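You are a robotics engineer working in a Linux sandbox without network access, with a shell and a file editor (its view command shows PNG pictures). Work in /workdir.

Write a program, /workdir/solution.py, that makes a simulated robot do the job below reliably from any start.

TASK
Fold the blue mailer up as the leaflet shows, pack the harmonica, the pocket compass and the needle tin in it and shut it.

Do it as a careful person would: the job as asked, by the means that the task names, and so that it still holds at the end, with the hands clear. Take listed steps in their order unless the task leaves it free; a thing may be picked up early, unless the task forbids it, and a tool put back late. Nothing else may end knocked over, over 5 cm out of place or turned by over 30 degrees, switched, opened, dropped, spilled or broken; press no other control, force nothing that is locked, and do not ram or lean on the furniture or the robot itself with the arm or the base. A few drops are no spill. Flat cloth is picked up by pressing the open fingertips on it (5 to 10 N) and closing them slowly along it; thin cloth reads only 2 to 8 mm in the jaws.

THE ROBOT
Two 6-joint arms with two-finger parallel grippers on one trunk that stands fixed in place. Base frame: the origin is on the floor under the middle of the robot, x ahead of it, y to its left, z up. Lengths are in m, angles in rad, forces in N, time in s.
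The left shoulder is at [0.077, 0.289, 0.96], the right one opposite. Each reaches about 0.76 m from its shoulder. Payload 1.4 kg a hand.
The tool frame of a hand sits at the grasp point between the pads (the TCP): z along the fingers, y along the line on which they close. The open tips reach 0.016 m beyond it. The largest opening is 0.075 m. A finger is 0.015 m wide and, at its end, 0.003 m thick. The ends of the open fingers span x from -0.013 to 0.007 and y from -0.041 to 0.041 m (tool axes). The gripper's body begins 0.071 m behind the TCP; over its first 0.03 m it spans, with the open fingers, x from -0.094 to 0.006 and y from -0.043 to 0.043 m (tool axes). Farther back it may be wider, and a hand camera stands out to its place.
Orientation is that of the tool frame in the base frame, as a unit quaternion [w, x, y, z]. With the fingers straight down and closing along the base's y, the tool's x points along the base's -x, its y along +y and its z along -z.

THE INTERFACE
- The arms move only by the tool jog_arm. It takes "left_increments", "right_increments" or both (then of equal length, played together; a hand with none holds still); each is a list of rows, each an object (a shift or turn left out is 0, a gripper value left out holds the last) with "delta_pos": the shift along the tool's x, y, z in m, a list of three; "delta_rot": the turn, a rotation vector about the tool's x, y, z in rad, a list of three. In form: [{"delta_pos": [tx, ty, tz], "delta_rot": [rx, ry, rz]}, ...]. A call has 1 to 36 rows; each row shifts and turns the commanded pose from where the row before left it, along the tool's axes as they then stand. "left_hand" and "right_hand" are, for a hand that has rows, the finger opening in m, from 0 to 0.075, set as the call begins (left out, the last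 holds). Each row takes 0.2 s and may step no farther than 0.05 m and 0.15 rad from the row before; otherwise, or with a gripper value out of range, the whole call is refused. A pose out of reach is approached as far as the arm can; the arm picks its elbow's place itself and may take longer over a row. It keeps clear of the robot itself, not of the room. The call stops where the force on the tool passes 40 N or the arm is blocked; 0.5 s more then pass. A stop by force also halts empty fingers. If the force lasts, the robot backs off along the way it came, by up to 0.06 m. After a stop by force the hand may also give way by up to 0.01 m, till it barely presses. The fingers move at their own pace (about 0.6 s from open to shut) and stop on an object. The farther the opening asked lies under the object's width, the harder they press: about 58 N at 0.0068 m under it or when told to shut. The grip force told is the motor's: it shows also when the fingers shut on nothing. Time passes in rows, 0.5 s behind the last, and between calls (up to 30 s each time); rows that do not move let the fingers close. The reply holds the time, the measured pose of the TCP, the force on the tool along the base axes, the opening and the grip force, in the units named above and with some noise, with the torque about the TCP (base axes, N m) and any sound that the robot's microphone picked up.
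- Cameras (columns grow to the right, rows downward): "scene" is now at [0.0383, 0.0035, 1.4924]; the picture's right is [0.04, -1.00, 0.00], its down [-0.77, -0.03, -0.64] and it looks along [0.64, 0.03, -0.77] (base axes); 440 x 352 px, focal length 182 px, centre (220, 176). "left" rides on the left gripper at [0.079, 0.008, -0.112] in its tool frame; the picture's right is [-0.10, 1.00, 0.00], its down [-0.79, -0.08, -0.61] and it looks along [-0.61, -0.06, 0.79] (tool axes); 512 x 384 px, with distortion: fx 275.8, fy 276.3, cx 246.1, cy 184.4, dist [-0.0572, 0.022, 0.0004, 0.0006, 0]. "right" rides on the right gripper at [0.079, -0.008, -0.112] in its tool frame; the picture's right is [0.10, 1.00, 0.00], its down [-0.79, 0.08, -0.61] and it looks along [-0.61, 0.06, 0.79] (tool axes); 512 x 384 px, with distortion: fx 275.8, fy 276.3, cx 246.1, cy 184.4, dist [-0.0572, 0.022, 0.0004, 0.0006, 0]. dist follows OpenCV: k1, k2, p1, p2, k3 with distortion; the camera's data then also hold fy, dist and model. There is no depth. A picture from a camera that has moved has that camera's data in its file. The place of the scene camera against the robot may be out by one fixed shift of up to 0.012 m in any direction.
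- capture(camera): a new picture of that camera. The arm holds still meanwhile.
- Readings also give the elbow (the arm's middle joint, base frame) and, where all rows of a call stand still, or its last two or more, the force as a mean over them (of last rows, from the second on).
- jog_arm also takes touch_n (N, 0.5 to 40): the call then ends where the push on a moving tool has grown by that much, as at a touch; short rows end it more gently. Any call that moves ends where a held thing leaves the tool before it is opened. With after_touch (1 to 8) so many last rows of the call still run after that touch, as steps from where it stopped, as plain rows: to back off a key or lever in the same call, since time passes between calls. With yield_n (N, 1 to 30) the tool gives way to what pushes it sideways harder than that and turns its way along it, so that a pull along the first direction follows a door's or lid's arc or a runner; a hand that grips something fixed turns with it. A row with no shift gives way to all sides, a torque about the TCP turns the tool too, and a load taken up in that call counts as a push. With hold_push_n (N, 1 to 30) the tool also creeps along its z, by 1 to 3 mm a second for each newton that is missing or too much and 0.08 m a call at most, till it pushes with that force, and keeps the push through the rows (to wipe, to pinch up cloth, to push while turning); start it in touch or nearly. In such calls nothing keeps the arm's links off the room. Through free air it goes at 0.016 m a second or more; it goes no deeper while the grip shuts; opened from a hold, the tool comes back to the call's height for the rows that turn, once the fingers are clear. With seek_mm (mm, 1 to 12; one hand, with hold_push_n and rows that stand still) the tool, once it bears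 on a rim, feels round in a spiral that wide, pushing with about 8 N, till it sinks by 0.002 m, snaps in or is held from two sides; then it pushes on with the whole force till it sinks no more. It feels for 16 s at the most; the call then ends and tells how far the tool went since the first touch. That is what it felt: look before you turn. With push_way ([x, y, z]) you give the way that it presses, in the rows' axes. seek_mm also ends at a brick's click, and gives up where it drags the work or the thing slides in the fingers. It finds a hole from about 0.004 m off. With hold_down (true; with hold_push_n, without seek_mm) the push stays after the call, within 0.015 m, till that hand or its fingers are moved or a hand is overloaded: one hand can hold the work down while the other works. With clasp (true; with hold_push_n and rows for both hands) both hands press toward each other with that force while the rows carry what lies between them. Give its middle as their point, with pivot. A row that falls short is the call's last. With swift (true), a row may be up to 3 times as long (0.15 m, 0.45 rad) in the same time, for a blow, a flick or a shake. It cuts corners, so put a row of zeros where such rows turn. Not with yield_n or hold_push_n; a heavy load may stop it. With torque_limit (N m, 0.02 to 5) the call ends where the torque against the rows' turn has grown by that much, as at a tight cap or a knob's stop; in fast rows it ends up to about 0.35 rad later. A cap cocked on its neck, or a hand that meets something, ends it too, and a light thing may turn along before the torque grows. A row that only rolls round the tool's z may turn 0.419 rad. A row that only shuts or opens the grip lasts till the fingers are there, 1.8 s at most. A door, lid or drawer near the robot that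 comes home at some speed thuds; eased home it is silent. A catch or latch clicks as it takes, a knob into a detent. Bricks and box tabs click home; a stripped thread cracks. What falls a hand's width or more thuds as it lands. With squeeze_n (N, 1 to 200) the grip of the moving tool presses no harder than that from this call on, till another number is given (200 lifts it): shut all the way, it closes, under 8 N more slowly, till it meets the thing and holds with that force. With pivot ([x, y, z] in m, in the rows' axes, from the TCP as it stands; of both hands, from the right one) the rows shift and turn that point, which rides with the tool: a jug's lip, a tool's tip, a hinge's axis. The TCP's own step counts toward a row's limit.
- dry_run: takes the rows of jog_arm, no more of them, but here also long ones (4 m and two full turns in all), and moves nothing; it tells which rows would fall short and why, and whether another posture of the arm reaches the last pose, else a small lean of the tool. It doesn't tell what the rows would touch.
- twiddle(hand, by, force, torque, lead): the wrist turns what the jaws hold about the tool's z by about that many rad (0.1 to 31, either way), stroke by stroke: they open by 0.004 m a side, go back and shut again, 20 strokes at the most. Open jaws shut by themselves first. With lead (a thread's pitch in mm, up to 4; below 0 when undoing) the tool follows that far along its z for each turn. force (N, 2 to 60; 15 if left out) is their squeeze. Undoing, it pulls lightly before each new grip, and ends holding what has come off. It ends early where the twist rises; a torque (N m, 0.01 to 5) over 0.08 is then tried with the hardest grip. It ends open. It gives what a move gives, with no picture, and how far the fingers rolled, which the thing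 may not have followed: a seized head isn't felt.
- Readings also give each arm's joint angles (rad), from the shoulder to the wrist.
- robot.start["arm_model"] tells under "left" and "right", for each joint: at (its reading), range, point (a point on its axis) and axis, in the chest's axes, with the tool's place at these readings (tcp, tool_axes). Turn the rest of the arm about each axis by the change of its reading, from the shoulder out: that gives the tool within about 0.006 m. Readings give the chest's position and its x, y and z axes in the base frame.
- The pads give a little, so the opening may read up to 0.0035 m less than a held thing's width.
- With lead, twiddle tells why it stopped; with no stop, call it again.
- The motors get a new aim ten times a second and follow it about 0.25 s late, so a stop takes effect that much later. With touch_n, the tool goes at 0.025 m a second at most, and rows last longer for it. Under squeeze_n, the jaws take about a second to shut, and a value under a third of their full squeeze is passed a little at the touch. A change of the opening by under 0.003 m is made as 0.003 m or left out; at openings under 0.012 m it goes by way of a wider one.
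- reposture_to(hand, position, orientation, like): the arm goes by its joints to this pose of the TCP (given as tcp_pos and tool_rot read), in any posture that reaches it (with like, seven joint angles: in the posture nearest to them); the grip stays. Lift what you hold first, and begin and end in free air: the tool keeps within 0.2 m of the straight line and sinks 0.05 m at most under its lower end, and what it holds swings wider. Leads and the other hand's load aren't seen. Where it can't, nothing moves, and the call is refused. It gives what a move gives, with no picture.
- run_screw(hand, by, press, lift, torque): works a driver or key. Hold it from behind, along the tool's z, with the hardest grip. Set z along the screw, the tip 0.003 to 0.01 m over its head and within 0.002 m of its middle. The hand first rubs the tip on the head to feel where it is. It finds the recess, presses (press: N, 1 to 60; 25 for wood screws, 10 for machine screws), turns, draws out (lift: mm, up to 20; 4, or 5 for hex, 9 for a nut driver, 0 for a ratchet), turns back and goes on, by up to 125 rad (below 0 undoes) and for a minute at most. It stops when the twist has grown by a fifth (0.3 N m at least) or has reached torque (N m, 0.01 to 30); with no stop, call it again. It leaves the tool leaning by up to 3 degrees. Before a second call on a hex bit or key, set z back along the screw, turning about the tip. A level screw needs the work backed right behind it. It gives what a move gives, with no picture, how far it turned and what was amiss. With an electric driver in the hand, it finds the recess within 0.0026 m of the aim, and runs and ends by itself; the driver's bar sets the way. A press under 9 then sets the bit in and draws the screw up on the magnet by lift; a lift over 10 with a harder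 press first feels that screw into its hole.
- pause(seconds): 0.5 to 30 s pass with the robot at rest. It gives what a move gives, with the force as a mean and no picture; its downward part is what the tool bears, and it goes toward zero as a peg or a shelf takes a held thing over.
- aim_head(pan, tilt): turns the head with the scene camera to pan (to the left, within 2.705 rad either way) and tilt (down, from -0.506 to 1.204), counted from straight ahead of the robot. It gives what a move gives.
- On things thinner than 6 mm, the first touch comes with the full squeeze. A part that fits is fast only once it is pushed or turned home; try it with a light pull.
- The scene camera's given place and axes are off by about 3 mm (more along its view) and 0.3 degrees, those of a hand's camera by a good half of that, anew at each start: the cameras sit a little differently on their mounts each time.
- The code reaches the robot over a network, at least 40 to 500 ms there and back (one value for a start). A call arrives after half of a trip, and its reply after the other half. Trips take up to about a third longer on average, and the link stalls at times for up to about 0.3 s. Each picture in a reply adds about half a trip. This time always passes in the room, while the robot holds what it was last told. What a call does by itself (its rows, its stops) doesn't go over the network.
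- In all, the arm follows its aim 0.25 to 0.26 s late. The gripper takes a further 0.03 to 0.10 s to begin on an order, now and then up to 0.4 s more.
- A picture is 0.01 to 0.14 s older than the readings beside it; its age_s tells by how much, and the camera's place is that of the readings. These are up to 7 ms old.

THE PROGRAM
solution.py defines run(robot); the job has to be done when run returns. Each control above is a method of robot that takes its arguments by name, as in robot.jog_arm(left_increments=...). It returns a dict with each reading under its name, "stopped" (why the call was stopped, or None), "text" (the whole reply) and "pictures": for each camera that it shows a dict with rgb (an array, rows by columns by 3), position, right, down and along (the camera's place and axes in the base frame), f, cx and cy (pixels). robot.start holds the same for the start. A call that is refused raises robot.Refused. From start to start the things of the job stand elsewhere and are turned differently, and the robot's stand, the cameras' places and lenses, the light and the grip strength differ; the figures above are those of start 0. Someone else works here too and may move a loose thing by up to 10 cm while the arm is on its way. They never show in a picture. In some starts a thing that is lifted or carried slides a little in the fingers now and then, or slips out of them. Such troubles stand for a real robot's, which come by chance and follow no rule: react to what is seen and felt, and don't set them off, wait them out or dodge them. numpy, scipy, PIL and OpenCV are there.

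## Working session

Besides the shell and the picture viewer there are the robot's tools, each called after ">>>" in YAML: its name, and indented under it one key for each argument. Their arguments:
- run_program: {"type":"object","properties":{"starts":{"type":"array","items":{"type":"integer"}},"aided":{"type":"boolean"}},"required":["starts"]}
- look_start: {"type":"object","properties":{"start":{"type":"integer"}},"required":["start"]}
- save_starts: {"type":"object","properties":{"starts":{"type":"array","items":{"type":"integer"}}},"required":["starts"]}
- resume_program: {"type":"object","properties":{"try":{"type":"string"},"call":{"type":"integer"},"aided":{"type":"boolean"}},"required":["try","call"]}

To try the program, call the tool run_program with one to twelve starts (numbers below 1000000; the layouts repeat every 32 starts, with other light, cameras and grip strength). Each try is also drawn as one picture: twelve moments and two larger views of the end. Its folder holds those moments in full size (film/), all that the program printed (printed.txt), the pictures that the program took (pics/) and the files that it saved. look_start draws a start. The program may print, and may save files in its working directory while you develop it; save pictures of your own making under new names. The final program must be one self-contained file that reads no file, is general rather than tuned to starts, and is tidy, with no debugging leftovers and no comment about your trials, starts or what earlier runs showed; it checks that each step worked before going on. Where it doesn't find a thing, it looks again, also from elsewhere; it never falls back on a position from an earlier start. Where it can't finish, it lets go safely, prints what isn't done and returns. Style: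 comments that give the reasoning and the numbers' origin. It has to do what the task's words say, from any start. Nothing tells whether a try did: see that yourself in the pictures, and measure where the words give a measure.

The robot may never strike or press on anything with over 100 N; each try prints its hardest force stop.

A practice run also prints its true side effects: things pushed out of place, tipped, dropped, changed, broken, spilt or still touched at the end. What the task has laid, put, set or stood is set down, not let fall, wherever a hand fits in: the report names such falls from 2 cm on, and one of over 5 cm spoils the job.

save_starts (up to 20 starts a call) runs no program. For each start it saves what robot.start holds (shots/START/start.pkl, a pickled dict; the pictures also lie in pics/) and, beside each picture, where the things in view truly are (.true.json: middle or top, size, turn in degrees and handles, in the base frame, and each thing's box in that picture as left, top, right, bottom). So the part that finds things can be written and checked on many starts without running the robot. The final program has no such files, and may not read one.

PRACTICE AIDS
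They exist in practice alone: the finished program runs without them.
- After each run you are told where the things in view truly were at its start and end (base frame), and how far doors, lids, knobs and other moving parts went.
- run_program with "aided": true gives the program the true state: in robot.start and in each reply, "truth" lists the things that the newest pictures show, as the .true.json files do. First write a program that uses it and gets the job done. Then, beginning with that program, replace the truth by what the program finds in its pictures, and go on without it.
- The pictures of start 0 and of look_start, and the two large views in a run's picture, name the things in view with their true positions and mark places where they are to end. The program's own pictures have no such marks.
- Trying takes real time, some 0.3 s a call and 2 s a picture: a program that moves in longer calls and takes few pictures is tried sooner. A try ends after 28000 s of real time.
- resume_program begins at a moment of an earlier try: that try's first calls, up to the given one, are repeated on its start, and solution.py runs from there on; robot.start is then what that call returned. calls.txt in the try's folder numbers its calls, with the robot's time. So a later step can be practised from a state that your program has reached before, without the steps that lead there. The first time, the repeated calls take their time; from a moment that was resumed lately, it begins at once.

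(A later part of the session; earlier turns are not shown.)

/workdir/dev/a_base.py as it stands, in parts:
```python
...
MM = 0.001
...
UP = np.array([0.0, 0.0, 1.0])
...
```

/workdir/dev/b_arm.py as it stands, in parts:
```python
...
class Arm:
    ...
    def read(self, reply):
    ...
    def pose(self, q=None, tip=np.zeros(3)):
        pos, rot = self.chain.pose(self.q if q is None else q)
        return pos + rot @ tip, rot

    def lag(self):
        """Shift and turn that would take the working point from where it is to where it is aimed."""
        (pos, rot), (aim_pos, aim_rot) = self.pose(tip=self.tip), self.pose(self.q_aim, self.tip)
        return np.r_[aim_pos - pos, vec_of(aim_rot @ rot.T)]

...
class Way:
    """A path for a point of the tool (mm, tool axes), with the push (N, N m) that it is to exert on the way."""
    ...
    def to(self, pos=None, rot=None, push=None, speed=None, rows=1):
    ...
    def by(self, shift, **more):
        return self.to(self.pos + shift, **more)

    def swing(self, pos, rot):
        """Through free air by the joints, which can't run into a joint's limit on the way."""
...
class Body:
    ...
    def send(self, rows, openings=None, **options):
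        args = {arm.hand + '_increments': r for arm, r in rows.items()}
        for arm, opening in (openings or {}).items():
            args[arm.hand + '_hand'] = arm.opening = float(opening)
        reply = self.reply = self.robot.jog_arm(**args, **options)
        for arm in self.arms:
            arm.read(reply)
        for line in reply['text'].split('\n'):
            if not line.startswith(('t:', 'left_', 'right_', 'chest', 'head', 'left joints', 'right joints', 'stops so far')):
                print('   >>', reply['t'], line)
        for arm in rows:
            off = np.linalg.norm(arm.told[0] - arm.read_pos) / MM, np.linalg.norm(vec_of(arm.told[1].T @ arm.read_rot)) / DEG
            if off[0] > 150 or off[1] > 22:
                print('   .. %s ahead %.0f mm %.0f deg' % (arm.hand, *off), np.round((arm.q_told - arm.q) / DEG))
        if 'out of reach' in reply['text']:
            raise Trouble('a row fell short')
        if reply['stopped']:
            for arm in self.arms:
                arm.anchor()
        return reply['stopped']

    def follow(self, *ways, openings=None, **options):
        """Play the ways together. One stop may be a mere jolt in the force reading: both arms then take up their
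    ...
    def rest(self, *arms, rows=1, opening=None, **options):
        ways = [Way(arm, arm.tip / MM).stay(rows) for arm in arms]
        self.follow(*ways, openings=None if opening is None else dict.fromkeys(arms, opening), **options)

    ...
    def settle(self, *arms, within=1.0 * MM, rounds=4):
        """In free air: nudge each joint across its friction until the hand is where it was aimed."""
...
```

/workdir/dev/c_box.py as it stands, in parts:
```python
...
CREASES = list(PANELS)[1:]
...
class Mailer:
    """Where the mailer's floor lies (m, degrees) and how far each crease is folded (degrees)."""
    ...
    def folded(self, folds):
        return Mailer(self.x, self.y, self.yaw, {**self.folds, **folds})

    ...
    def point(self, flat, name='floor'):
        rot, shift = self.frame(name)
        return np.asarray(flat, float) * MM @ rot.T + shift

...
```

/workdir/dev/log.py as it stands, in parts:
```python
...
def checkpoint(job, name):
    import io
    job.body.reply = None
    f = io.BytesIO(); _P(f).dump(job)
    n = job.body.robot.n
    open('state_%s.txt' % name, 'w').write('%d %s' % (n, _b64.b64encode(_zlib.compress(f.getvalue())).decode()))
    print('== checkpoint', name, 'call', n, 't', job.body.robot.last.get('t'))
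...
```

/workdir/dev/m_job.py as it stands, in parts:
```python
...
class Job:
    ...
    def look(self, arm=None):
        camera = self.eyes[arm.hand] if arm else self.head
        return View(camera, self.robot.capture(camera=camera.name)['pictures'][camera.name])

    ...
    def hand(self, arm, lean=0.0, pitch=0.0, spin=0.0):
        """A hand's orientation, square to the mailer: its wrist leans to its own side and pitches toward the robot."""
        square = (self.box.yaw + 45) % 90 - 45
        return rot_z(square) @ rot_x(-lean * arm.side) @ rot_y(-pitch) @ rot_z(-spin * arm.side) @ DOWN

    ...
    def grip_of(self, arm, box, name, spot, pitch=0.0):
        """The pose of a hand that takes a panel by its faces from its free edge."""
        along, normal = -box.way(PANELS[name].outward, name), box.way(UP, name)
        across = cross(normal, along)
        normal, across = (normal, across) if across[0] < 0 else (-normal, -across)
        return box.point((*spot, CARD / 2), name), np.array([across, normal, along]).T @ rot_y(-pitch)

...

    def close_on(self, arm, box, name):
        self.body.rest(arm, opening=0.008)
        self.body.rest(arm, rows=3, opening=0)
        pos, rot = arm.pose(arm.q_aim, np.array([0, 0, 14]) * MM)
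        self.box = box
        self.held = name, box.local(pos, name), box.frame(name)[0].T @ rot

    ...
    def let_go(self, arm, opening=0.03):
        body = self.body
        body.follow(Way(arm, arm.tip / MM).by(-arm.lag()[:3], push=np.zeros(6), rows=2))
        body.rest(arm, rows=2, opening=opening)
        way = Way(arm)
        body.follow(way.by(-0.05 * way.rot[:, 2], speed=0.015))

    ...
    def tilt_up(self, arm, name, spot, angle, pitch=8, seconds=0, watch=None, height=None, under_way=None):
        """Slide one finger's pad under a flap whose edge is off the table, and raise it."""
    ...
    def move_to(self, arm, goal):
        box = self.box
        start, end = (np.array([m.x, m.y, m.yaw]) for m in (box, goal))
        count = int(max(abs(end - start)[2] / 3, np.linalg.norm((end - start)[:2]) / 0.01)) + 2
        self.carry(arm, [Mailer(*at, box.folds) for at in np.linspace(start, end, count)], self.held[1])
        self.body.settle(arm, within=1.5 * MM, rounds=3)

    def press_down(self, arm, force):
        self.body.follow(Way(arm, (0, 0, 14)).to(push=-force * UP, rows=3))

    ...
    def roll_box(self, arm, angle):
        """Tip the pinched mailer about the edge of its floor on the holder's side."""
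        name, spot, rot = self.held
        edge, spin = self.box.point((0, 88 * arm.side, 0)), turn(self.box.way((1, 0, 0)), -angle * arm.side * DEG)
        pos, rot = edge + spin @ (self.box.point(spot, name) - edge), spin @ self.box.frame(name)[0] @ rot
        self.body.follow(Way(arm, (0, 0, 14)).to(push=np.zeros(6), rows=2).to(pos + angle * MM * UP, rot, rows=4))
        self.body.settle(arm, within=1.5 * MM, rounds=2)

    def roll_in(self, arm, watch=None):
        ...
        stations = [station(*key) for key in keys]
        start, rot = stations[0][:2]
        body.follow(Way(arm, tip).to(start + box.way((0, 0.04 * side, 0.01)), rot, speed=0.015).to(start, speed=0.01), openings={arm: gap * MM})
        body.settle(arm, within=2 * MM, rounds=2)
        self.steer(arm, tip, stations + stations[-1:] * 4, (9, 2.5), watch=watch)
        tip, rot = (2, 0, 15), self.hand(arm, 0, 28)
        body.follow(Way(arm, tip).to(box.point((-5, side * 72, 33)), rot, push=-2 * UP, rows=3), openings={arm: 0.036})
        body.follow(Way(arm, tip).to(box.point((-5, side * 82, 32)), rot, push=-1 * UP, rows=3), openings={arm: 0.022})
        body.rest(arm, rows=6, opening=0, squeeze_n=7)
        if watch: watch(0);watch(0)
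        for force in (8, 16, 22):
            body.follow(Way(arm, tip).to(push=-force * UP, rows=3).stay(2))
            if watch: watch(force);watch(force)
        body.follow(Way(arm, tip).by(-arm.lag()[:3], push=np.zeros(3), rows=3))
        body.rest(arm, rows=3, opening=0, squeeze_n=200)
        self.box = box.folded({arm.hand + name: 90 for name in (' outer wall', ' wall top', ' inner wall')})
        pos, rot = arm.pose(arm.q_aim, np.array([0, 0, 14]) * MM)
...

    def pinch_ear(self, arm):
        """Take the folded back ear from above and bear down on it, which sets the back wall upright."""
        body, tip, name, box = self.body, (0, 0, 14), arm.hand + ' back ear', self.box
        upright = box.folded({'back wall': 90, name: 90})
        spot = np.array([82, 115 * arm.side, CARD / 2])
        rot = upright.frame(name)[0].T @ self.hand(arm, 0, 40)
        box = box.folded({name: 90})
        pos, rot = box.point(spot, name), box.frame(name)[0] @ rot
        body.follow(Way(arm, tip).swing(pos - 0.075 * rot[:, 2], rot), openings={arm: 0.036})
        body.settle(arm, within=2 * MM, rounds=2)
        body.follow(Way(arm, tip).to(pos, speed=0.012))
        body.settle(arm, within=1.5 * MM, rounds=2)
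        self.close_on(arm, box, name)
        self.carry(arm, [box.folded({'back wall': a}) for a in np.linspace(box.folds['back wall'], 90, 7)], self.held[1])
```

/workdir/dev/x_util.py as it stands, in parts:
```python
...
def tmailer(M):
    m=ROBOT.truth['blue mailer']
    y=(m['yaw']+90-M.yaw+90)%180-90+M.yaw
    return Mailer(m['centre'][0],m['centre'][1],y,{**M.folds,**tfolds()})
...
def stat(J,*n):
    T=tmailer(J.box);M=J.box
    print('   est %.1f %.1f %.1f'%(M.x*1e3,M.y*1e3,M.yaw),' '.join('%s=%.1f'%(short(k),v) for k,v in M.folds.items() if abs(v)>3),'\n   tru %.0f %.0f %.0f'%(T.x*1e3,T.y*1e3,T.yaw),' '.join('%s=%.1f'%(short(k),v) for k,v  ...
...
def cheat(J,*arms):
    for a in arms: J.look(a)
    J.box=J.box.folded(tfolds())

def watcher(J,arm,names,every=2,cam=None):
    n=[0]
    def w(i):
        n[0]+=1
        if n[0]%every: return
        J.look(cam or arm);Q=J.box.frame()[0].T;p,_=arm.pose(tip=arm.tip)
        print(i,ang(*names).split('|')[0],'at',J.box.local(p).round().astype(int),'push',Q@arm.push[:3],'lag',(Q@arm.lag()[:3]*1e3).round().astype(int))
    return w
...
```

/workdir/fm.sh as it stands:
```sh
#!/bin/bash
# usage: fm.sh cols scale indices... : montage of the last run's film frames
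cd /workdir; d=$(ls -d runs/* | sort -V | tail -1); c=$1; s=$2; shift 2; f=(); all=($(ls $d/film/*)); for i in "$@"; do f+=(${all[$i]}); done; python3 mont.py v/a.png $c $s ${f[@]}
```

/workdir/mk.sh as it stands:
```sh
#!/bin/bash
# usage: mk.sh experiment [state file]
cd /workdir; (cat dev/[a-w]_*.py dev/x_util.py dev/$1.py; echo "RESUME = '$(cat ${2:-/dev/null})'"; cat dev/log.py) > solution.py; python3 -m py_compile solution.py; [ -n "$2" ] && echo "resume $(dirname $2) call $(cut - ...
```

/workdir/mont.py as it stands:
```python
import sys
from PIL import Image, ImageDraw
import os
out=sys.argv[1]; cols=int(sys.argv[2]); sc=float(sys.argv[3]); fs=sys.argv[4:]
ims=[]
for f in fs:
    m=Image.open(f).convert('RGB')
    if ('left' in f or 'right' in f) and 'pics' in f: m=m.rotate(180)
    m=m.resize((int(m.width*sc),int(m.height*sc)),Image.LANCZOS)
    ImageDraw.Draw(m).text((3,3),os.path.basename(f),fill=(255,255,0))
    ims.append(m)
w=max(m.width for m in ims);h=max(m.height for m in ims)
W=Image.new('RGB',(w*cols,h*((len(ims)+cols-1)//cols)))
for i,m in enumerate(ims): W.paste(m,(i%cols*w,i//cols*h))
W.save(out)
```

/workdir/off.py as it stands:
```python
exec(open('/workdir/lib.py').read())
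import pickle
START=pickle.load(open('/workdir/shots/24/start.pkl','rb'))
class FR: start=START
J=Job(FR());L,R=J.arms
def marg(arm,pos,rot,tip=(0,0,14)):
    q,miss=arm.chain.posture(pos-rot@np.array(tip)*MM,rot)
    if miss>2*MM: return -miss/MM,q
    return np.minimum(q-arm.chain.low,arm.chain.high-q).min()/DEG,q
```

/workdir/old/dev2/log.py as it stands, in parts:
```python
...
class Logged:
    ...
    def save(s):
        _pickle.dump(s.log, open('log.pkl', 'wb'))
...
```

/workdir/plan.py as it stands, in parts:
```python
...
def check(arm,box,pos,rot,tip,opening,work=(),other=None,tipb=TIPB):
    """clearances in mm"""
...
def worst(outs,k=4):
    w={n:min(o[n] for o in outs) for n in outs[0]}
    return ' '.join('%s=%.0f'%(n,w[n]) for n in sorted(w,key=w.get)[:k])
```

>>> resume_program:
  try: "runs/047_start24"
  call: 629
  aided: true

```text
start 24: the program ran to its end; ended at 910 s after 36 calls; force stops 0; side effects: order box is still touched; order box right side is still touched; order box right inner is still touched; picture: runs/048_start24/film.png
truly, at the start (base frame, m): blue mailer middle [0.516, 0.025, 0.741], turned 5.0 degrees; harmonica middle [0.409, -0.269, 0.748], turned -166.0 degrees; blue mailer inside top [0.515, 0.029, 0.743], turned 5.0 degrees; pocket compass middle [0.431, -0.373, 0.748], turned -74.0 degrees; needle tin middle [0.592, 0.411, 0.748], turned -175.0 degrees; blue mailer left front ear middle [0.416, -0.067, 0.741], turned to -0.0 degrees (shut 90.0, open 0.0); blue mailer left inner wall middle [0.328, 0.007, 0.741], turned to -0.0 degrees (shut 90.0, open 0.0); blue mailer left wall top middle [0.362, 0.01, 0.741], turned to -0.0 degrees (shut 90.0, open 0.0); blue mailer left outer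 wall middle [0.396, 0.013, 0.741], turned to -0.0 degrees (shut 90.0, open 0.0); blue mailer front wall middle [0.524, -0.058, 0.741], turned to 0.0 degrees (shut 90.0, open 0.0); blue mailer left back ear middle [0.401, 0.096, 0.741], turned to 0.0 degrees (shut 90.0, open 0.0); blue mailer left lid wing middle [0.401, 0.179, 0.741], turned to 0.0 degrees (shut 90.0, open 0.0); blue mailer back wall middle [0.508, 0.107, 0.741], turned to -0.0 degrees (shut 90.0, open 0.0); blue mailer lid middle [0.5, 0.188, 0.741], turned to -0.0 degrees (shut 90.0, open 0.0); blue mailer right front ear middle [0.63, -0.047, 0.741], turned to -0.0 degrees (shut 90.0, open 0.0); blue mailer tuck flap middle [0.493, 0.266, 0.741], turned to -0.0 degrees (shut 90.0, open 0.0)
truly, at the end (base frame, m): blue mailer middle [0.43, 0.049, 0.744], turned -92.0 degrees; harmonica middle [0.409, -0.269, 0.748], turned -166.0 degrees; blue mailer inside top [0.434, 0.049, 0.746], turned -92.0 degrees; needle tin middle [0.592, 0.411, 0.748], turned -175.0 degrees; blue mailer right front ear middle [0.396, -0.035, 0.773], turned to 89.4 degrees (shut 90.0, open 0.0); blue mailer right outer wall middle [0.426, -0.04, 0.774], turned to 89.6 degrees (shut 90.0, open 0.0); blue mailer right inner wall middle [0.426, -0.033, 0.774], turned to 89.2 degrees (shut 90.0, open 0.0); blue mailer right back ear middle [0.456, -0.038, 0.773], turned to 89.4 degrees (shut 90.0, open 0.0); blue mailer right wall top middle [0.426, -0.037, 0.805], turned to 91.3 degrees (shut 90.0, open 0.0); blue mailer left lid wing middle [0.489, 0.144, 0.86], turned to -0.1 degrees (shut 90.0, open 0.0); blue mailer tuck flap middle [0.481, 0.043, 0.935], turned to 14.8 degrees (shut 90.0, open 0.0); blue mailer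 lid middle [0.485, 0.045, 0.858], turned to -1.1 degrees (shut 90.0, open 0.0); blue mailer front wall middle [0.377, 0.051, 0.775], turned to 87.8 degrees (shut 90.0, open 0.0); blue mailer left inner wall middle [0.433, 0.144, 0.809], turned to 70.2 degrees (shut 90.0, open 0.0); blue mailer back wall middle [0.482, 0.047, 0.777], turned to 88.0 degrees (shut 90.0, open 0.0); blue mailer right lid wing middle [0.481, -0.055, 0.855], turned to -0.0 degrees (shut 90.0, open 0.0)
truly, parts that move: blue mailer left front ear turns from 90 (shut) to 0 (open) degrees: -0 at the start, -0 to 90.6 on the way, 90.6 at the end; blue mailer left inner wall turns from 90 (shut) to 0 (open) degrees: -0 at the start, -0 to 119.6 on the way, 70.2 at the end; blue mailer left wall top turns from 90 (shut) to 0 (open) degrees: -0 at the start, -0 to 97.8 on the way, 41 at the end; blue mailer left outer wall turns from 90 (shut) to 0 (open) degrees: -0 at the start, -0 to 90.4 on the way, 60.9 at the end; blue mailer front wall turns from 90 (shut) to 0 (open) degrees: 0 at the start, 0 to 87.8 on the way, 87.8 at the end; blue mailer left back ear turns from 90 (shut) to 0 (open) degrees: 0 at the start, 0 to 90 on the way, 89.5 at the end; blue mailer left lid wing turns from 90 (shut) to 0 (open) degrees: 0 at the start, -0.1 to 0 on the way, -0.1 at the end; blue mailer back wall turns from 90 (shut) to 0 (open) degrees: -0 at the start, -0 to 89.3 on the way, 88 at the end
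start fw=85.6 bw=None row=90.0 rwt=72.7 riw=107.5  at [ -8.  -87.1  25.5] F [-2.9 -1.2 23.2] gap 8.4
down 15 fw=85.6 bw=None row=90.0 rwt=72.7 riw=107.4  at [-11.  -88.1  22.4] F [-1.  -1.6 24.4] gap 8.4
   >> 881.0 heard: click
sq 10 fw=87.3 bw=None row=89.6 rwt=92.3 riw=88.1  at [-17.3 -89.8   2.3] F [ 2.   1.  13.2] gap 9.2
sq 7 fw=87.4 bw=None row=89.6 rwt=92.3 riw=88.1  at [-17.2 -90.    2.2] F [ 1.   0.6 14. ] gap 9.2
sq 4 fw=87.5 bw=None row=89.6 rwt=92.3 riw=88.1  at [-17.6 -89.6   2.1] F [ 1.4  1.6 15.5] gap 9.2
sq 2 fw=87.5 bw=None row=89.6 rwt=92.3 riw=88.1  at [-17.6 -89.7   2.1] F [ 1.   2.1 15.6] gap 9.2
0 fw=87.6 bw=None row=89.6 rwt=92.3 riw=88.1  at [-15.  -87.5   3.6] F [-1.4 -0.7 12.8] gap 9.2
full fw=87.6 bw=None row=89.6 rwt=92.4 riw=88.1  at [-14.9 -87.6   3.6] F [ 0.  -1.  13.2] gap 8.6
   >> 898.5 stopped in row 4 (left hand): the held thing left the tool; the commanded pose is now the measured one
touch fw=87.7 bw=87.9 low=59.1 lwt=51.8 liw=65.9  at [20.5 75.  75.8] F [-2.7  1.5  4.8] gap 0.0
press 4 fw=87.7 bw=87.9 low=59.4 lwt=50.6 liw=67.1  at [20.  74.6 71.5] F [-1.1  1.6  7.3] gap 0.0
press 8 fw=87.7 bw=87.9 low=60.1 lwt=45.1 liw=73.0  at [17.6 75.1 67.6] F [-1.3  0.  10.9] gap 0.0
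press 14 fw=87.8 bw=87.9 low=60.9 lwt=41.0 liw=77.3  at [16.9 74.5 65.8] F [-2.4  1.4 15. ] gap 0.0
off fw=87.8 bw=87.9 low=60.9 lwt=41.0 liw=70.2  at [ 39.8  62.3 162.7] F [0.2 0.1 1. ] gap 0.0
   est 418.0 42.0 -1.0 fw=87.8 bw=88.0 tf=14.8 lfe=90.6 lbe=89.5 low=60.9 lwt=41.0 liw=70.2 rfe=89.4 rbe=89.4 row=89.6 rwt=91.3 riw=89.2 
   tru 430 49 -2 fw=87.8 bw=88.0 l=-1.1 tf=14.8 lfe=90.6 lbe=89.5 low=60.9 lwt=41.0 liw=70.2 rfe=89.4 rbe=89.4 row=89.6 rwt=91.3 riw=89.2
== checkpoint two call 665 t None
```

```bash
cd /workdir; python3 - <<'EOF'
s=open('dev/m_job.py').read()
a=s.index("        body.rest(arm, rows=6, opening=0, squeeze_n=7)")
b=s.index("    def pinch_ear")
s=s[:a]+'''        body.heard = ''
        body.rest(arm, rows=3, opening=0)
        body.follow(Way(arm, tip).to(push=-13 * UP, rows=3))
        top = arm.pose()[0][2]
        for squeeze in (12, 8, 5):
            body.rest(arm, rows=3, opening=0, squeeze_n=squeeze)
            if watch: watch(squeeze);watch(squeeze)
            if top - arm.pose()[0][2] > 0.008:
                break
        body.follow(Way(arm, tip).by(-arm.lag()[:3], push=np.zeros(3), rows=3))
        body.rest(arm, rows=2, opening=0.03, squeeze_n=200)
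        way = Way(arm)
        body.follow(way.by(-0.1 * way.rot[:, 2], speed=0.015))
        self.box = box.folded({arm.hand + name: 90 for name in (' outer wall', ' wall top', ' inner wall')})
        return 'click' in body.heard

    def pinch_side(self, arm, u=-5, pitch=28):
        body, tip, box = self.body, (0, 0, 14), self.box
        pos, rot = box.point((u, 85 * arm.side, 32)), self.hand(arm, 0, pitch)
        body.follow(Way(arm, tip).swing(pos - 0.075 * rot[:, 2], rot), openings={arm: 0.04})
        body.settle(arm, within=2 * MM, rounds=2)
        body.follow(Way(arm, tip).to(pos, speed=0.012))
        body.settle(arm, within=1.5 * MM, rounds=2)
        self.close_on(arm, box, 'floor', 0.016)

'''+s[b:]
s=s.replace('''    def close_on(self, arm, box, name):
        self.body.rest(arm, opening=0.008)''','''    def close_on(self, arm, box, name, first=0.008):
        self.body.rest(arm, opening=first)''')
open('dev/m_job.py','w').write(s)
s=open('dev/b_arm.py').read()
s=s.replace('''        for line in reply['text'].split('\\n'):
''','''        self.heard += ' '.join(re.findall(r'heard: .*', reply['text']))
        for line in reply['text'].split('\\n'):
''')
open('dev/b_arm.py','w').write(s)
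EOF
cat > dev/e16.py <<'EOF'
def main(J):
    L,R=J.arms;B=J.body
    B.follow(Way(R,(2,0,15)).by(-R.lag()[:3]+0.003*UP,push=np.zeros(3),rows=3))
    B.rest(R,rows=2,opening=0.03);w=Way(R);B.follow(w.by(-0.1*w.rot[:,2]),Way(L).by(np.array([0,0.15,0])))
    J.look(None);J.box=tmailer(J.box);stat(J)
    J.pinch_side(R);J.move_to(R,Mailer(0.42,0.0,0));J.press_down(R,12);cheat(J,None);stat(J)
    N=('fw','bw','low','lwt','liw')
    print(J.roll_in(L,watch=watcher(J,L,N,2)))
    cheat(J,L,None);stat(J)
    checkpoint(J,'two')
EOF
./mk.sh e16 runs/048_start24/state_two.txt
```

```text
resume runs/048_start24 call 665
```

>>> resume_program:
  try: "runs/048_start24"
  call: 665
  aided: true

```text
start 24: the program ran to its end; ended at 986 s after 71 calls; force stops 0; side effects: order box right side is still touched; order box right inner is still touched; picture: runs/049_start24/film.png
truly, at the start (base frame, m): blue mailer middle [0.516, 0.025, 0.741], turned 5.0 degrees; harmonica middle [0.409, -0.269, 0.748], turned -166.0 degrees; blue mailer inside top [0.515, 0.029, 0.743], turned 5.0 degrees; pocket compass middle [0.431, -0.373, 0.748], turned -74.0 degrees; needle tin middle [0.592, 0.411, 0.748], turned -175.0 degrees; blue mailer left front ear middle [0.416, -0.067, 0.741], turned to -0.0 degrees (shut 90.0, open 0.0); blue mailer left inner wall middle [0.328, 0.007, 0.741], turned to -0.0 degrees (shut 90.0, open 0.0); blue mailer left wall top middle [0.362, 0.01, 0.741], turned to -0.0 degrees (shut 90.0, open 0.0); blue mailer left outer wall middle [0.396, 0.013, 0.741], turned to -0.0 degrees (shut 90.0, open 0.0); blue mailer front wall middle [0.524, -0.058, 0.741], turned to 0.0 degrees (shut 90.0, open 0.0); blue mailer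 left back ear middle [0.401, 0.096, 0.741], turned to 0.0 degrees (shut 90.0, open 0.0); blue mailer left lid wing middle [0.401, 0.179, 0.741], turned to 0.0 degrees (shut 90.0, open 0.0); blue mailer back wall middle [0.508, 0.107, 0.741], turned to -0.0 degrees (shut 90.0, open 0.0); blue mailer lid middle [0.5, 0.188, 0.741], turned to -0.0 degrees (shut 90.0, open 0.0); blue mailer right front ear middle [0.63, -0.047, 0.741], turned to -0.0 degrees (shut 90.0, open 0.0); blue mailer tuck flap middle [0.493, 0.266, 0.741], turned to -0.0 degrees (shut 90.0, open 0.0)
truly, at the end (base frame, m): blue mailer middle [0.421, -0.009, 0.741], turned -91.0 degrees; harmonica middle [0.409, -0.269, 0.748], turned -166.0 degrees; blue mailer inside top [0.425, -0.009, 0.743], turned -91.0 degrees; needle tin middle [0.592, 0.411, 0.748], turned -175.0 degrees; blue mailer right front ear middle [0.39, -0.094, 0.772], turned to 89.8 degrees (shut 90.0, open 0.0); blue mailer right outer wall middle [0.42, -0.097, 0.773], turned to 90.3 degrees (shut 90.0, open 0.0); blue mailer right inner wall middle [0.42, -0.091, 0.774], turned to 91.5 degrees (shut 90.0, open 0.0); blue mailer right wall top middle [0.42, -0.094, 0.805], turned to 89.1 degrees (shut 90.0, open 0.0); blue mailer front wall middle [0.368, -0.009, 0.773], turned to 88.5 degrees (shut 90.0, open 0.0); blue mailer left lid wing middle [0.477, 0.09, 0.854], turned to -1.2 degrees (shut 90.0, open 0.0); blue mailer back wall middle [0.473, -0.01, 0.773], turned to 89.1 degrees (shut 90.0, open 0.0); blue mailer right lid wing middle [0.474, -0.11, 0.854], turned to -0.0 degrees (shut 90.0, open 0.0); blue mailer tuck flap middle [0.471, -0.01, 0.931], turned to 15.5 degrees (shut 90.0, open 0.0); blue mailer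 lid middle [0.475, -0.01, 0.854], turned to -1.5 degrees (shut 90.0, open 0.0); blue mailer left front ear middle [0.392, 0.076, 0.772], turned to 89.0 degrees (shut 90.0, open 0.0); blue mailer left inner wall middle [0.422, 0.117, 0.785], turned to 68.8 degrees (shut 90.0, open 0.0)
truly, parts that move: blue mailer left front ear turns from 90 (shut) to 0 (open) degrees: -0 at the start, -0 to 91.5 on the way, 89 at the end; blue mailer left inner wall turns from 90 (shut) to 0 (open) degrees: -0 at the start, -0 to 119.6 on the way, 68.8 at the end; blue mailer left wall top turns from 90 (shut) to 0 (open) degrees: -0 at the start, -0 to 81.7 on the way, 56.9 at the end; blue mailer left outer wall turns from 90 (shut) to 0 (open) degrees: -0 at the start, -0 to 90.4 on the way, 17.2 at the end; blue mailer front wall turns from 90 (shut) to 0 (open) degrees: 0 at the start, 0 to 88.5 on the way, 88.5 at the end; blue mailer left back ear turns from 90 (shut) to 0 (open) degrees: 0 at the start, 0 to 94.9 on the way, 81.1 at the end; blue mailer left lid wing turns from 90 (shut) to 0 (open) degrees: 0 at the start, -1.2 to 0 on the way, -1.2 at the end; blue mailer back wall turns from 90 (shut) to 0 (open) degrees: -0 at the start, -0 to 89.7 on the way, 89.1 at the end
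   est 425.0 48.0 -5.0 fw=88.1 bw=88.1 tf=14.8 lfe=90.6 lbe=89.5 low=60.9 lwt=46.1 liw=69.9 rfe=89.4 rbe=89.4 row=89.5 rwt=90.2 riw=89.2 
   tru 425 48 -5 fw=88.1 bw=88.1 tf=14.8 lfe=90.6 lbe=89.5 low=60.9 lwt=46.1 liw=69.9 rfe=89.4 rbe=89.4 row=89.5 rwt=90.2 riw=89.2
   est 420.0 0.0 0.0 fw=88.3 bw=88.2 tf=14.8 lfe=88.8 lbe=84.7 low=60.9 lwt=46.4 liw=69.7 rfe=89.8 rbe=89.8 row=90.3 rwt=88.7 riw=91.8 
   tru 417 -5 1 fw=88.3 bw=88.2 tf=14.8 lfe=88.8 lbe=84.7 low=60.9 lwt=46.4 liw=69.7 rfe=89.8 rbe=89.8 row=90.3 rwt=88.7 riw=91.8
3 fw=88.3 bw=88.3 low=50.2 lwt=46.4 liw=69.7  at [ -1 164  80] push [ 0.  -0.1  0.7] lag [-4  1 -3]
7 fw=88.3 bw=88.3 low=50.2 lwt=46.4 liw=69.7  at [  3 133 103] push [ 0. -0.  0.] lag [-8  1 -5]
11 fw=88.3 bw=88.3 low=50.2 lwt=46.4 liw=69.7  at [ -1  98 106] push [ 0.  -0.2 -1.1] lag [-4  0  1]
15 fw=88.3 bw=88.3 low=50.0 lwt=50.2 liw=69.7  at [ -3  74 104] push [ 0.  -0.8 -1.4] lag [-2  0  0]
19 fw=88.3 bw=88.3 low=49.7 lwt=61.5 liw=57.8  at [  3  61 101] push [ 0.  -0.2 -2.4] lag [-8 -2 -8]
23 fw=88.4 bw=88.3 low=49.6 lwt=66.3 liw=52.6  at [ 3 52 93] push [ 0.  -2.3 -7.7] lag [ -8  -3 -14]
27 fw=88.4 bw=88.3 low=48.3 lwt=81.1 liw=36.5  at [ 2 47 81] push [  0.   -2.5 -11.8] lag [ -7  -2 -15]
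   >> 960.7 stopped in row 2 (left hand): the arm was blocked; the commanded pose is now the measured one
31 fw=88.5 bw=89.3 low=-0.0 lwt=76.2 liw=98.8  at [-31  70  22] push [  0.    0.7 -12.2] lag [ 26 -27  30]
35 fw=88.5 bw=89.3 low=12.1 lwt=71.1 liw=86.9  at [-10  42  39] push [ 0.   0.8 -3.8] lag [ 5 -1 -1]
39 fw=88.5 bw=89.3 low=11.3 lwt=71.1 liw=89.4  at [-10  43  34] push [ 0.   0.3 -4.8] lag [ 5 -2  0]
12 fw=88.5 bw=89.5 low=17.4 lwt=57.2 liw=69.1  at [ 2 71 41] push [  0.   0. -13.] lag [-7 11 -9]
8 fw=88.5 bw=89.6 low=17.4 lwt=57.2 liw=69.1  at [ 2 71 41] push [  0.   0. -13.] lag [-7 11 -9]
5 fw=88.5 bw=89.7 low=17.4 lwt=57.2 liw=69.1  at [ 2 71 41] push [  0.   0. -13.] lag [-7 11 -9]
False
   est 420.0 0.0 0.0 fw=88.5 bw=89.1 tf=15.5 lfe=89.0 lbe=81.1 low=17.2 lwt=56.9 liw=68.8 rfe=89.8 rbe=89.8 row=90.3 rwt=89.1 riw=91.5 
   tru 421 -9 -1 fw=88.5 bw=89.1 l=-1.5 tf=15.5 lfe=89.0 lbe=81.1 low=17.2 lwt=56.9 liw=68.8 llw=-1.2 rfe=89.8 rbe=89.8 row=90.3 rwt=89.1 riw=91.5
== checkpoint two call 736 t None
```

```bash
cd /workdir; cat > dev/e14.py <<'EOF'
def main(J):
    L,R=J.arms;B=J.body;N=('fw','bw','row','rwt','riw')
    print(J.roll_in(R,watch=watcher(J,R,N,6)))
    J.let_go(L);B.follow(Way(L).by(np.array([-0.03,0.08,0.06])));cheat(J,L,None);stat(J)
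    J.box=tmailer(J.box)
    J.pinch_side(R)
    J.move_to(R,Mailer(0.42,0.0,0));cheat(J,None);stat(J)
    checkpoint(J,'one')
    N=('fw','bw','low','lwt','liw')
    J.roll_box(R,5)
    def down():
        J.roll_box(R,0);J.press_down(R,12)
    J.tilt_up(L,'left outer wall',(0,203),88,pitch=15,seconds=0,height=0.006,under_way=down)
    cheat(J,L);stat(J);J.box=tmailer(J.box)
    print(J.roll_in(L,watch=watcher(J,L,N,6)))
    cheat(J,L,None);stat(J)
    checkpoint(J,'two')
EOF
./mk.sh e14 runs/045_start24/state_outer.txt
```

```text
resume runs/045_start24 call 482
```

>>> resume_program:
  try: "runs/045_start24"
  call: 482
  aided: true

```text
start 24: the program ran to its end; ended at 877 s after 133 calls; force stops 0; side effects: order box right side is still touched; order box right inner is still touched; picture: runs/050_start24/film.png
truly, at the start (base frame, m): blue mailer middle [0.516, 0.025, 0.741], turned 5.0 degrees; harmonica middle [0.409, -0.269, 0.748], turned -166.0 degrees; blue mailer inside top [0.515, 0.029, 0.743], turned 5.0 degrees; pocket compass middle [0.431, -0.373, 0.748], turned -74.0 degrees; needle tin middle [0.592, 0.411, 0.748], turned -175.0 degrees; blue mailer left front ear middle [0.416, -0.067, 0.741], turned to -0.0 degrees (shut 90.0, open 0.0); blue mailer left inner wall middle [0.328, 0.007, 0.741], turned to -0.0 degrees (shut 90.0, open 0.0); blue mailer left wall top middle [0.362, 0.01, 0.741], turned to -0.0 degrees (shut 90.0, open 0.0); blue mailer left outer wall middle [0.396, 0.013, 0.741], turned to -0.0 degrees (shut 90.0, open 0.0); blue mailer front wall middle [0.524, -0.058, 0.741], turned to 0.0 degrees (shut 90.0, open 0.0); blue mailer left back ear middle [0.401, 0.096, 0.741],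 turned to 0.0 degrees (shut 90.0, open 0.0); blue mailer left lid wing middle [0.401, 0.179, 0.741], turned to 0.0 degrees (shut 90.0, open 0.0); blue mailer back wall middle [0.508, 0.107, 0.741], turned to -0.0 degrees (shut 90.0, open 0.0); blue mailer lid middle [0.5, 0.188, 0.741], turned to -0.0 degrees (shut 90.0, open 0.0); blue mailer right front ear middle [0.63, -0.047, 0.741], turned to -0.0 degrees (shut 90.0, open 0.0); blue mailer tuck flap middle [0.493, 0.266, 0.741], turned to -0.0 degrees (shut 90.0, open 0.0)
truly, at the end (base frame, m): blue mailer middle [0.424, 0.001, 0.741], turned -91.0 degrees; harmonica middle [0.409, -0.269, 0.748], turned -166.0 degrees; blue mailer inside top [0.428, 0.001, 0.743], turned -91.0 degrees; needle tin middle [0.592, 0.411, 0.748], turned -175.0 degrees; blue mailer right inner wall middle [0.423, -0.081, 0.775], turned to 98.8 degrees (shut 90.0, open 0.0); blue mailer right outer wall middle [0.423, -0.087, 0.773], turned to 90.3 degrees (shut 90.0, open 0.0); blue mailer right front ear middle [0.393, -0.084, 0.772], turned to 89.8 degrees (shut 90.0, open 0.0); blue mailer right wall top middle [0.423, -0.084, 0.805], turned to 81.6 degrees (shut 90.0, open 0.0); blue mailer left wall top middle [0.425, 0.086, 0.805], turned to 80.8 degrees (shut 90.0, open 0.0); blue mailer front wall middle [0.371, 0.001, 0.773], turned to 88.7 degrees (shut 90.0, open 0.0); blue mailer right lid wing middle [0.477, -0.1, 0.854], turned to -0.0 degrees (shut 90.0, open 0.0); blue mailer left front ear middle [0.395, 0.086, 0.772], turned to 89.4 degrees (shut 90.0, open 0.0); blue mailer back wall middle [0.476, 0.0, 0.773], turned to 88.5 degrees (shut 90.0, open 0.0); blue mailer left inner wall middle [0.424, 0.082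, 0.775], turned to 98.5 degrees (shut 90.0, open 0.0); blue mailer left outer wall middle [0.425, 0.089, 0.773], turned to 89.6 degrees (shut 90.0, open 0.0); blue mailer left lid wing middle [0.479, 0.1, 0.854], turned to -0.2 degrees (shut 90.0, open 0.0)
truly, parts that move: blue mailer left front ear turns from 90 (shut) to 0 (open) degrees: -0 at the start, -0 to 90 on the way, 89.4 at the end; blue mailer left inner wall turns from 90 (shut) to 0 (open) degrees: -0 at the start, -0 to 110.3 on the way, 98.5 at the end; blue mailer left wall top turns from 90 (shut) to 0 (open) degrees: -0 at the start, -0 to 99.7 on the way, 80.8 at the end; blue mailer left outer wall turns from 90 (shut) to 0 (open) degrees: -0 at the start, -1 to 90.4 on the way, 89.6 at the end; blue mailer front wall turns from 90 (shut) to 0 (open) degrees: 0 at the start, 0 to 88.7 on the way, 88.7 at the end; blue mailer left back ear turns from 90 (shut) to 0 (open) degrees: 0 at the start, 0 to 90 on the way, 89.4 at the end; blue mailer left lid wing turns from 90 (shut) to 0 (open) degrees: 0 at the start, -0.2 to 0 on the way, -0.2 at the end; blue mailer back wall turns from 90 (shut) to 0 (open) degrees: -0 at the start, -0 to 89.3 on the way, 88.5 at the end
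11 fw=85.0 bw=89.3 row=86.8 rwt=2.8 riw=2.2  at [ -2 -96 111] push [-0.   0.2  0.8] lag [-3 -2 -3]
23 fw=85.0 bw=89.3 row=90.4 rwt=61.8 riw=12.6  at [ -4 -51  80] push [ 0.   1.6 -2.1] lag [-1  2  1]
35 fw=85.0 bw=89.3 row=90.3 rwt=96.7 riw=30.1  at [ -5 -41  38] push [ 0.  -0.6 -2.1] lag [0 0 1]
8 fw=85.0 bw=89.3 row=89.8 rwt=74.6 riw=105.6  at [ -8 -83  29] push [  0.   0. -13.] lag [3 1 3]
   >> 757.9 heard: click
True
   est 441.0 48.0 8.0 fw=88.1 bw=89.1 tf=16.8 lfe=84.8 lbe=78.2 rfe=89.4 rbe=89.4 row=89.6 rwt=80.4 riw=98.8 
   tru 440 51 9 fw=88.1 bw=89.1 tf=16.8 lfe=84.8 lbe=78.2 rfe=89.4 rbe=89.4 row=89.6 rwt=80.4 riw=98.8
   est 420.0 0.0 0.0 fw=88.3 bw=89.1 tf=16.8 lfe=84.8 lbe=78.2 rfe=89.5 rbe=89.5 row=89.7 rwt=80.8 riw=99.6 
   tru 422 0 0 fw=88.3 bw=89.1 tf=16.8 lfe=84.8 lbe=78.2 rfe=89.5 rbe=89.5 row=89.7 rwt=80.8 riw=99.6
== checkpoint one call 542 t None
   est 420.0 0.0 0.0 fw=88.5 bw=88.2 tf=16.8 lfe=84.8 lbe=78.2 low=56.3 rfe=89.5 rbe=89.5 row=89.9 rwt=81.1 riw=99.3 
   tru 423 1 -1 fw=88.5 bw=88.2 tf=16.8 lfe=84.8 lbe=78.2 low=56.3 lwt=1.1 liw=1.1 rfe=89.5 rbe=89.5 row=89.9 rwt=81.1 riw=99.3
11 fw=88.5 bw=88.2 low=86.2 lwt=3.4 liw=2.6  at [ -5  96 109] push [0.  0.6 1.3] lag [ 0  1 -1]
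23 fw=88.5 bw=88.2 low=90.4 lwt=59.8 liw=12.9  at [-1 50 81] push [-0.  -0.7 -0.8] lag [-4 -2  0]
35 fw=88.5 bw=88.3 low=90.4 lwt=99.7 liw=22.7  at [ 0 40 39] push [-0.   0.7 -0.1] lag [-5  1 -1]
   >> 861.3 stopped in row 3 (left hand): the held thing left the tool; the commanded pose is now the measured one
8 fw=88.6 bw=88.3 low=89.8 lwt=76.1 liw=104.2  at [-4 84 28] push [  0.   0. -13.] lag [-1 -2  4]
   >> 871.4 heard: click
True
   est 423.0 1.0 -1.0 fw=88.7 bw=88.5 tf=16.8 lfe=89.4 lbe=89.4 low=89.6 lwt=80.8 liw=98.5 rfe=89.8 rbe=89.8 row=90.3 rwt=81.6 riw=98.8 
   tru 424 1 -1 fw=88.7 bw=88.5 tf=16.8 lfe=89.4 lbe=89.4 low=89.6 lwt=80.8 liw=98.5 rfe=89.8 rbe=89.8 row=90.3 rwt=81.6 riw=98.8
== checkpoint two call 615 t None
```

```bash
cd /workdir; cat > p3.py <<'EOF'
exec(open('/workdir/plan.py').read())
F={n:90 for n in CREASES};F.update({'lid':0,'left lid wing':0,'right lid wing':0})
for X,Y,yaw in ((0.42,0.0,90),(0.42,0.08,90),(0.38,0.05,90),(0.46,0.05,90),(0.45,0.05,60),(0.45,0.05,45)):
  for pitch in (0,15,30):
    s=''
    for th in (17,40,60,80,100,120,135):
        box=Mailer(X,Y,yaw,{**F,'tuck flap':th})
        pos,rot=J.grip_of(R,box,'tuck flap',(245,0),pitch)
        o=check(R,box,pos,rot,(0,0,14),3,['tuck flap'],tipb=list(range(6))+list(range(16,22)))
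        s+=' | %d %s'%(th,worst([o],2))
    print(X,Y,yaw,pitch,s)
EOF
python3 p3.py
```

```text
0.42 0.0 90 0  | 17 joint=3 tf=12 | 40 tf=12 l=30 | 60 tf=12 l=30 | 80 tf=12 joint=20 | 100 joint=-84 fw=-3 | 120 joint=-231 table=-104 | 135 joint=-318 table=-189
0.42 0.0 90 15  | 17 tf=16 l=30 | 40 tf=16 l=30 | 60 tf=16 l=29 | 80 tf=16 l=29 | 100 joint=-83 fw=4 | 120 joint=-314 table=-114 | 135 joint=-564 table=-127
0.42 0.0 90 30  | 17 tf=16 l=30 | 40 tf=16 l=29 | 60 tf=16 l=29 | 80 tf=16 joint=20 | 100 joint=-110 fw=-3 | 120 joint=-492 table=-44 | 135 joint=-453 table=3
0.42 0.08 90 0  | 17 joint=-35 tf=14 | 40 tf=12 l=30 | 60 tf=12 l=30 | 80 tf=12 joint=28 | 100 joint=-22 tf=11 | 120 joint=-147 table=-53 | 135 joint=-129 table=-107
0.42 0.08 90 15  | 17 joint=16 tf=16 | 40 tf=16 l=30 | 60 tf=16 l=29 | 80 tf=16 l=29 | 100 joint=-35 fw=18 | 120 joint=-201 table=-72 | 135 joint=-316 table=-164
0.42 0.08 90 30  | 17 tf=16 l=30 | 40 tf=16 l=29 | 60 tf=16 l=29 | 80 tf=16 joint=24 | 100 joint=-56 fw=7 | 120 joint=-247 table=-83 | 135 joint=-620 table=-66
0.38 0.05 90 0  | 17 joint=6 tf=12 | 40 tf=12 l=30 | 60 tf=12 l=30 | 80 tf=12 joint=28 | 100 joint=-70 fw=-1 | 120 joint=-252 table=-103 | 135 joint=-387 table=-200
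0.38 0.05 90 15  | 17 tf=16 l=30 | 40 tf=16 l=30 | 60 tf=16 l=29 | 80 tf=16 joint=27 | 100 joint=-89 fw=4 | 120 joint=-394 table=-109 | 135 joint=-678 table=-43
0.38 0.05 90 30  | 17 tf=16 l=30 | 40 tf=16 l=29 | 60 tf=16 l=29 | 80 tf=16 joint=17 | 100 joint=-124 fw=-8 | 120 joint=-499 table=-48 | 135 joint=-406 table=-131
0.46 0.05 90 0  | 17 joint=-44 tf=16 | 40 tf=12 joint=30 | 60 tf=12 l=30 | 80 tf=12 joint=23 | 100 joint=-17 tf=10 | 120 joint=-116 table=-55 | 135 joint=-119 table=-52
0.46 0.05 90 15  | 17 joint=-4 tf=14 | 40 tf=16 l=30 | 60 tf=16 l=29 | 80 tf=16 l=29 | 100 joint=-21 tf=15 | 120 joint=-163 table=-52 | 135 joint=-222 table=-115
0.46 0.05 90 30  | 17 tf=16 l=30 | 40 tf=16 l=29 | 60 tf=16 l=29 | 80 tf=16 joint=28 | 100 joint=-38 fw=15 | 120 joint=-202 table=-69 | 135 joint=-373 table=-159
0.45 0.05 60 0  | 17 joint=-18 tf=12 | 40 tf=12 l=30 | 60 tf=12 l=30 | 80 tf=12 l=30 | 100 joint=-48 fw=8 | 120 joint=-232 table=-77 | 135 joint=-480 table=-168
0.45 0.05 60 15  | 17 joint=11 tf=16 | 40 tf=16 l=30 | 60 tf=16 l=29 | 80 tf=16 joint=24 | 100 joint=-76 fw=8 | 120 joint=-333 table=-93 | 135 joint=-698 table=-77
0.45 0.05 60 30  | 17 tf=16 joint=25 | 40 tf=16 l=29 | 60 tf=16 l=29 | 80 tf=16 joint=20 | 100 joint=-87 fw=6 | 120 joint=-365 table=-78 | 135 joint=-654 table=-74
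0.45 0.05 45 0  | 17 joint=-7 tf=10 | 40 tf=12 l=30 | 60 tf=12 l=30 | 80 tf=12 joint=24 | 100 joint=-76 fw=7 | 120 joint=-327 table=-88 | 135 joint=-658 table=-69
0.45 0.05 45 15  | 17 joint=5 tf=15 | 40 tf=16 l=30 | 60 tf=16 l=29 | 80 tf=16 joint=22 | 100 joint=-94 fw=3 | 120 joint=-445 table=-70 | 135 joint=-701 table=-79
0.45 0.05 45 30  | 17 joint=-4 tf=15 | 40 tf=16 joint=25 | 60 tf=16 joint=26 | 80 tf=16 joint=24 | 100 joint=-84 fw=6 | 120 joint=-385 table=-79 | 135 joint=-646 table=-62
```

```bash
cd /workdir; ./fm.sh 2 1 10 11; ls runs/050_start24/pics | tail -3; python3 - <<'EOF'
from PIL import Image
im=Image.open('/workdir/runs/050_start24/film.png');print(im.size)
w,h=im.size
im.crop((0,h-h//3,w,h)).save('/workdir/v/b.png')
EOF
```

```text
679_left.png
680_scene.json
680_scene.png
(1280, 1000)
```

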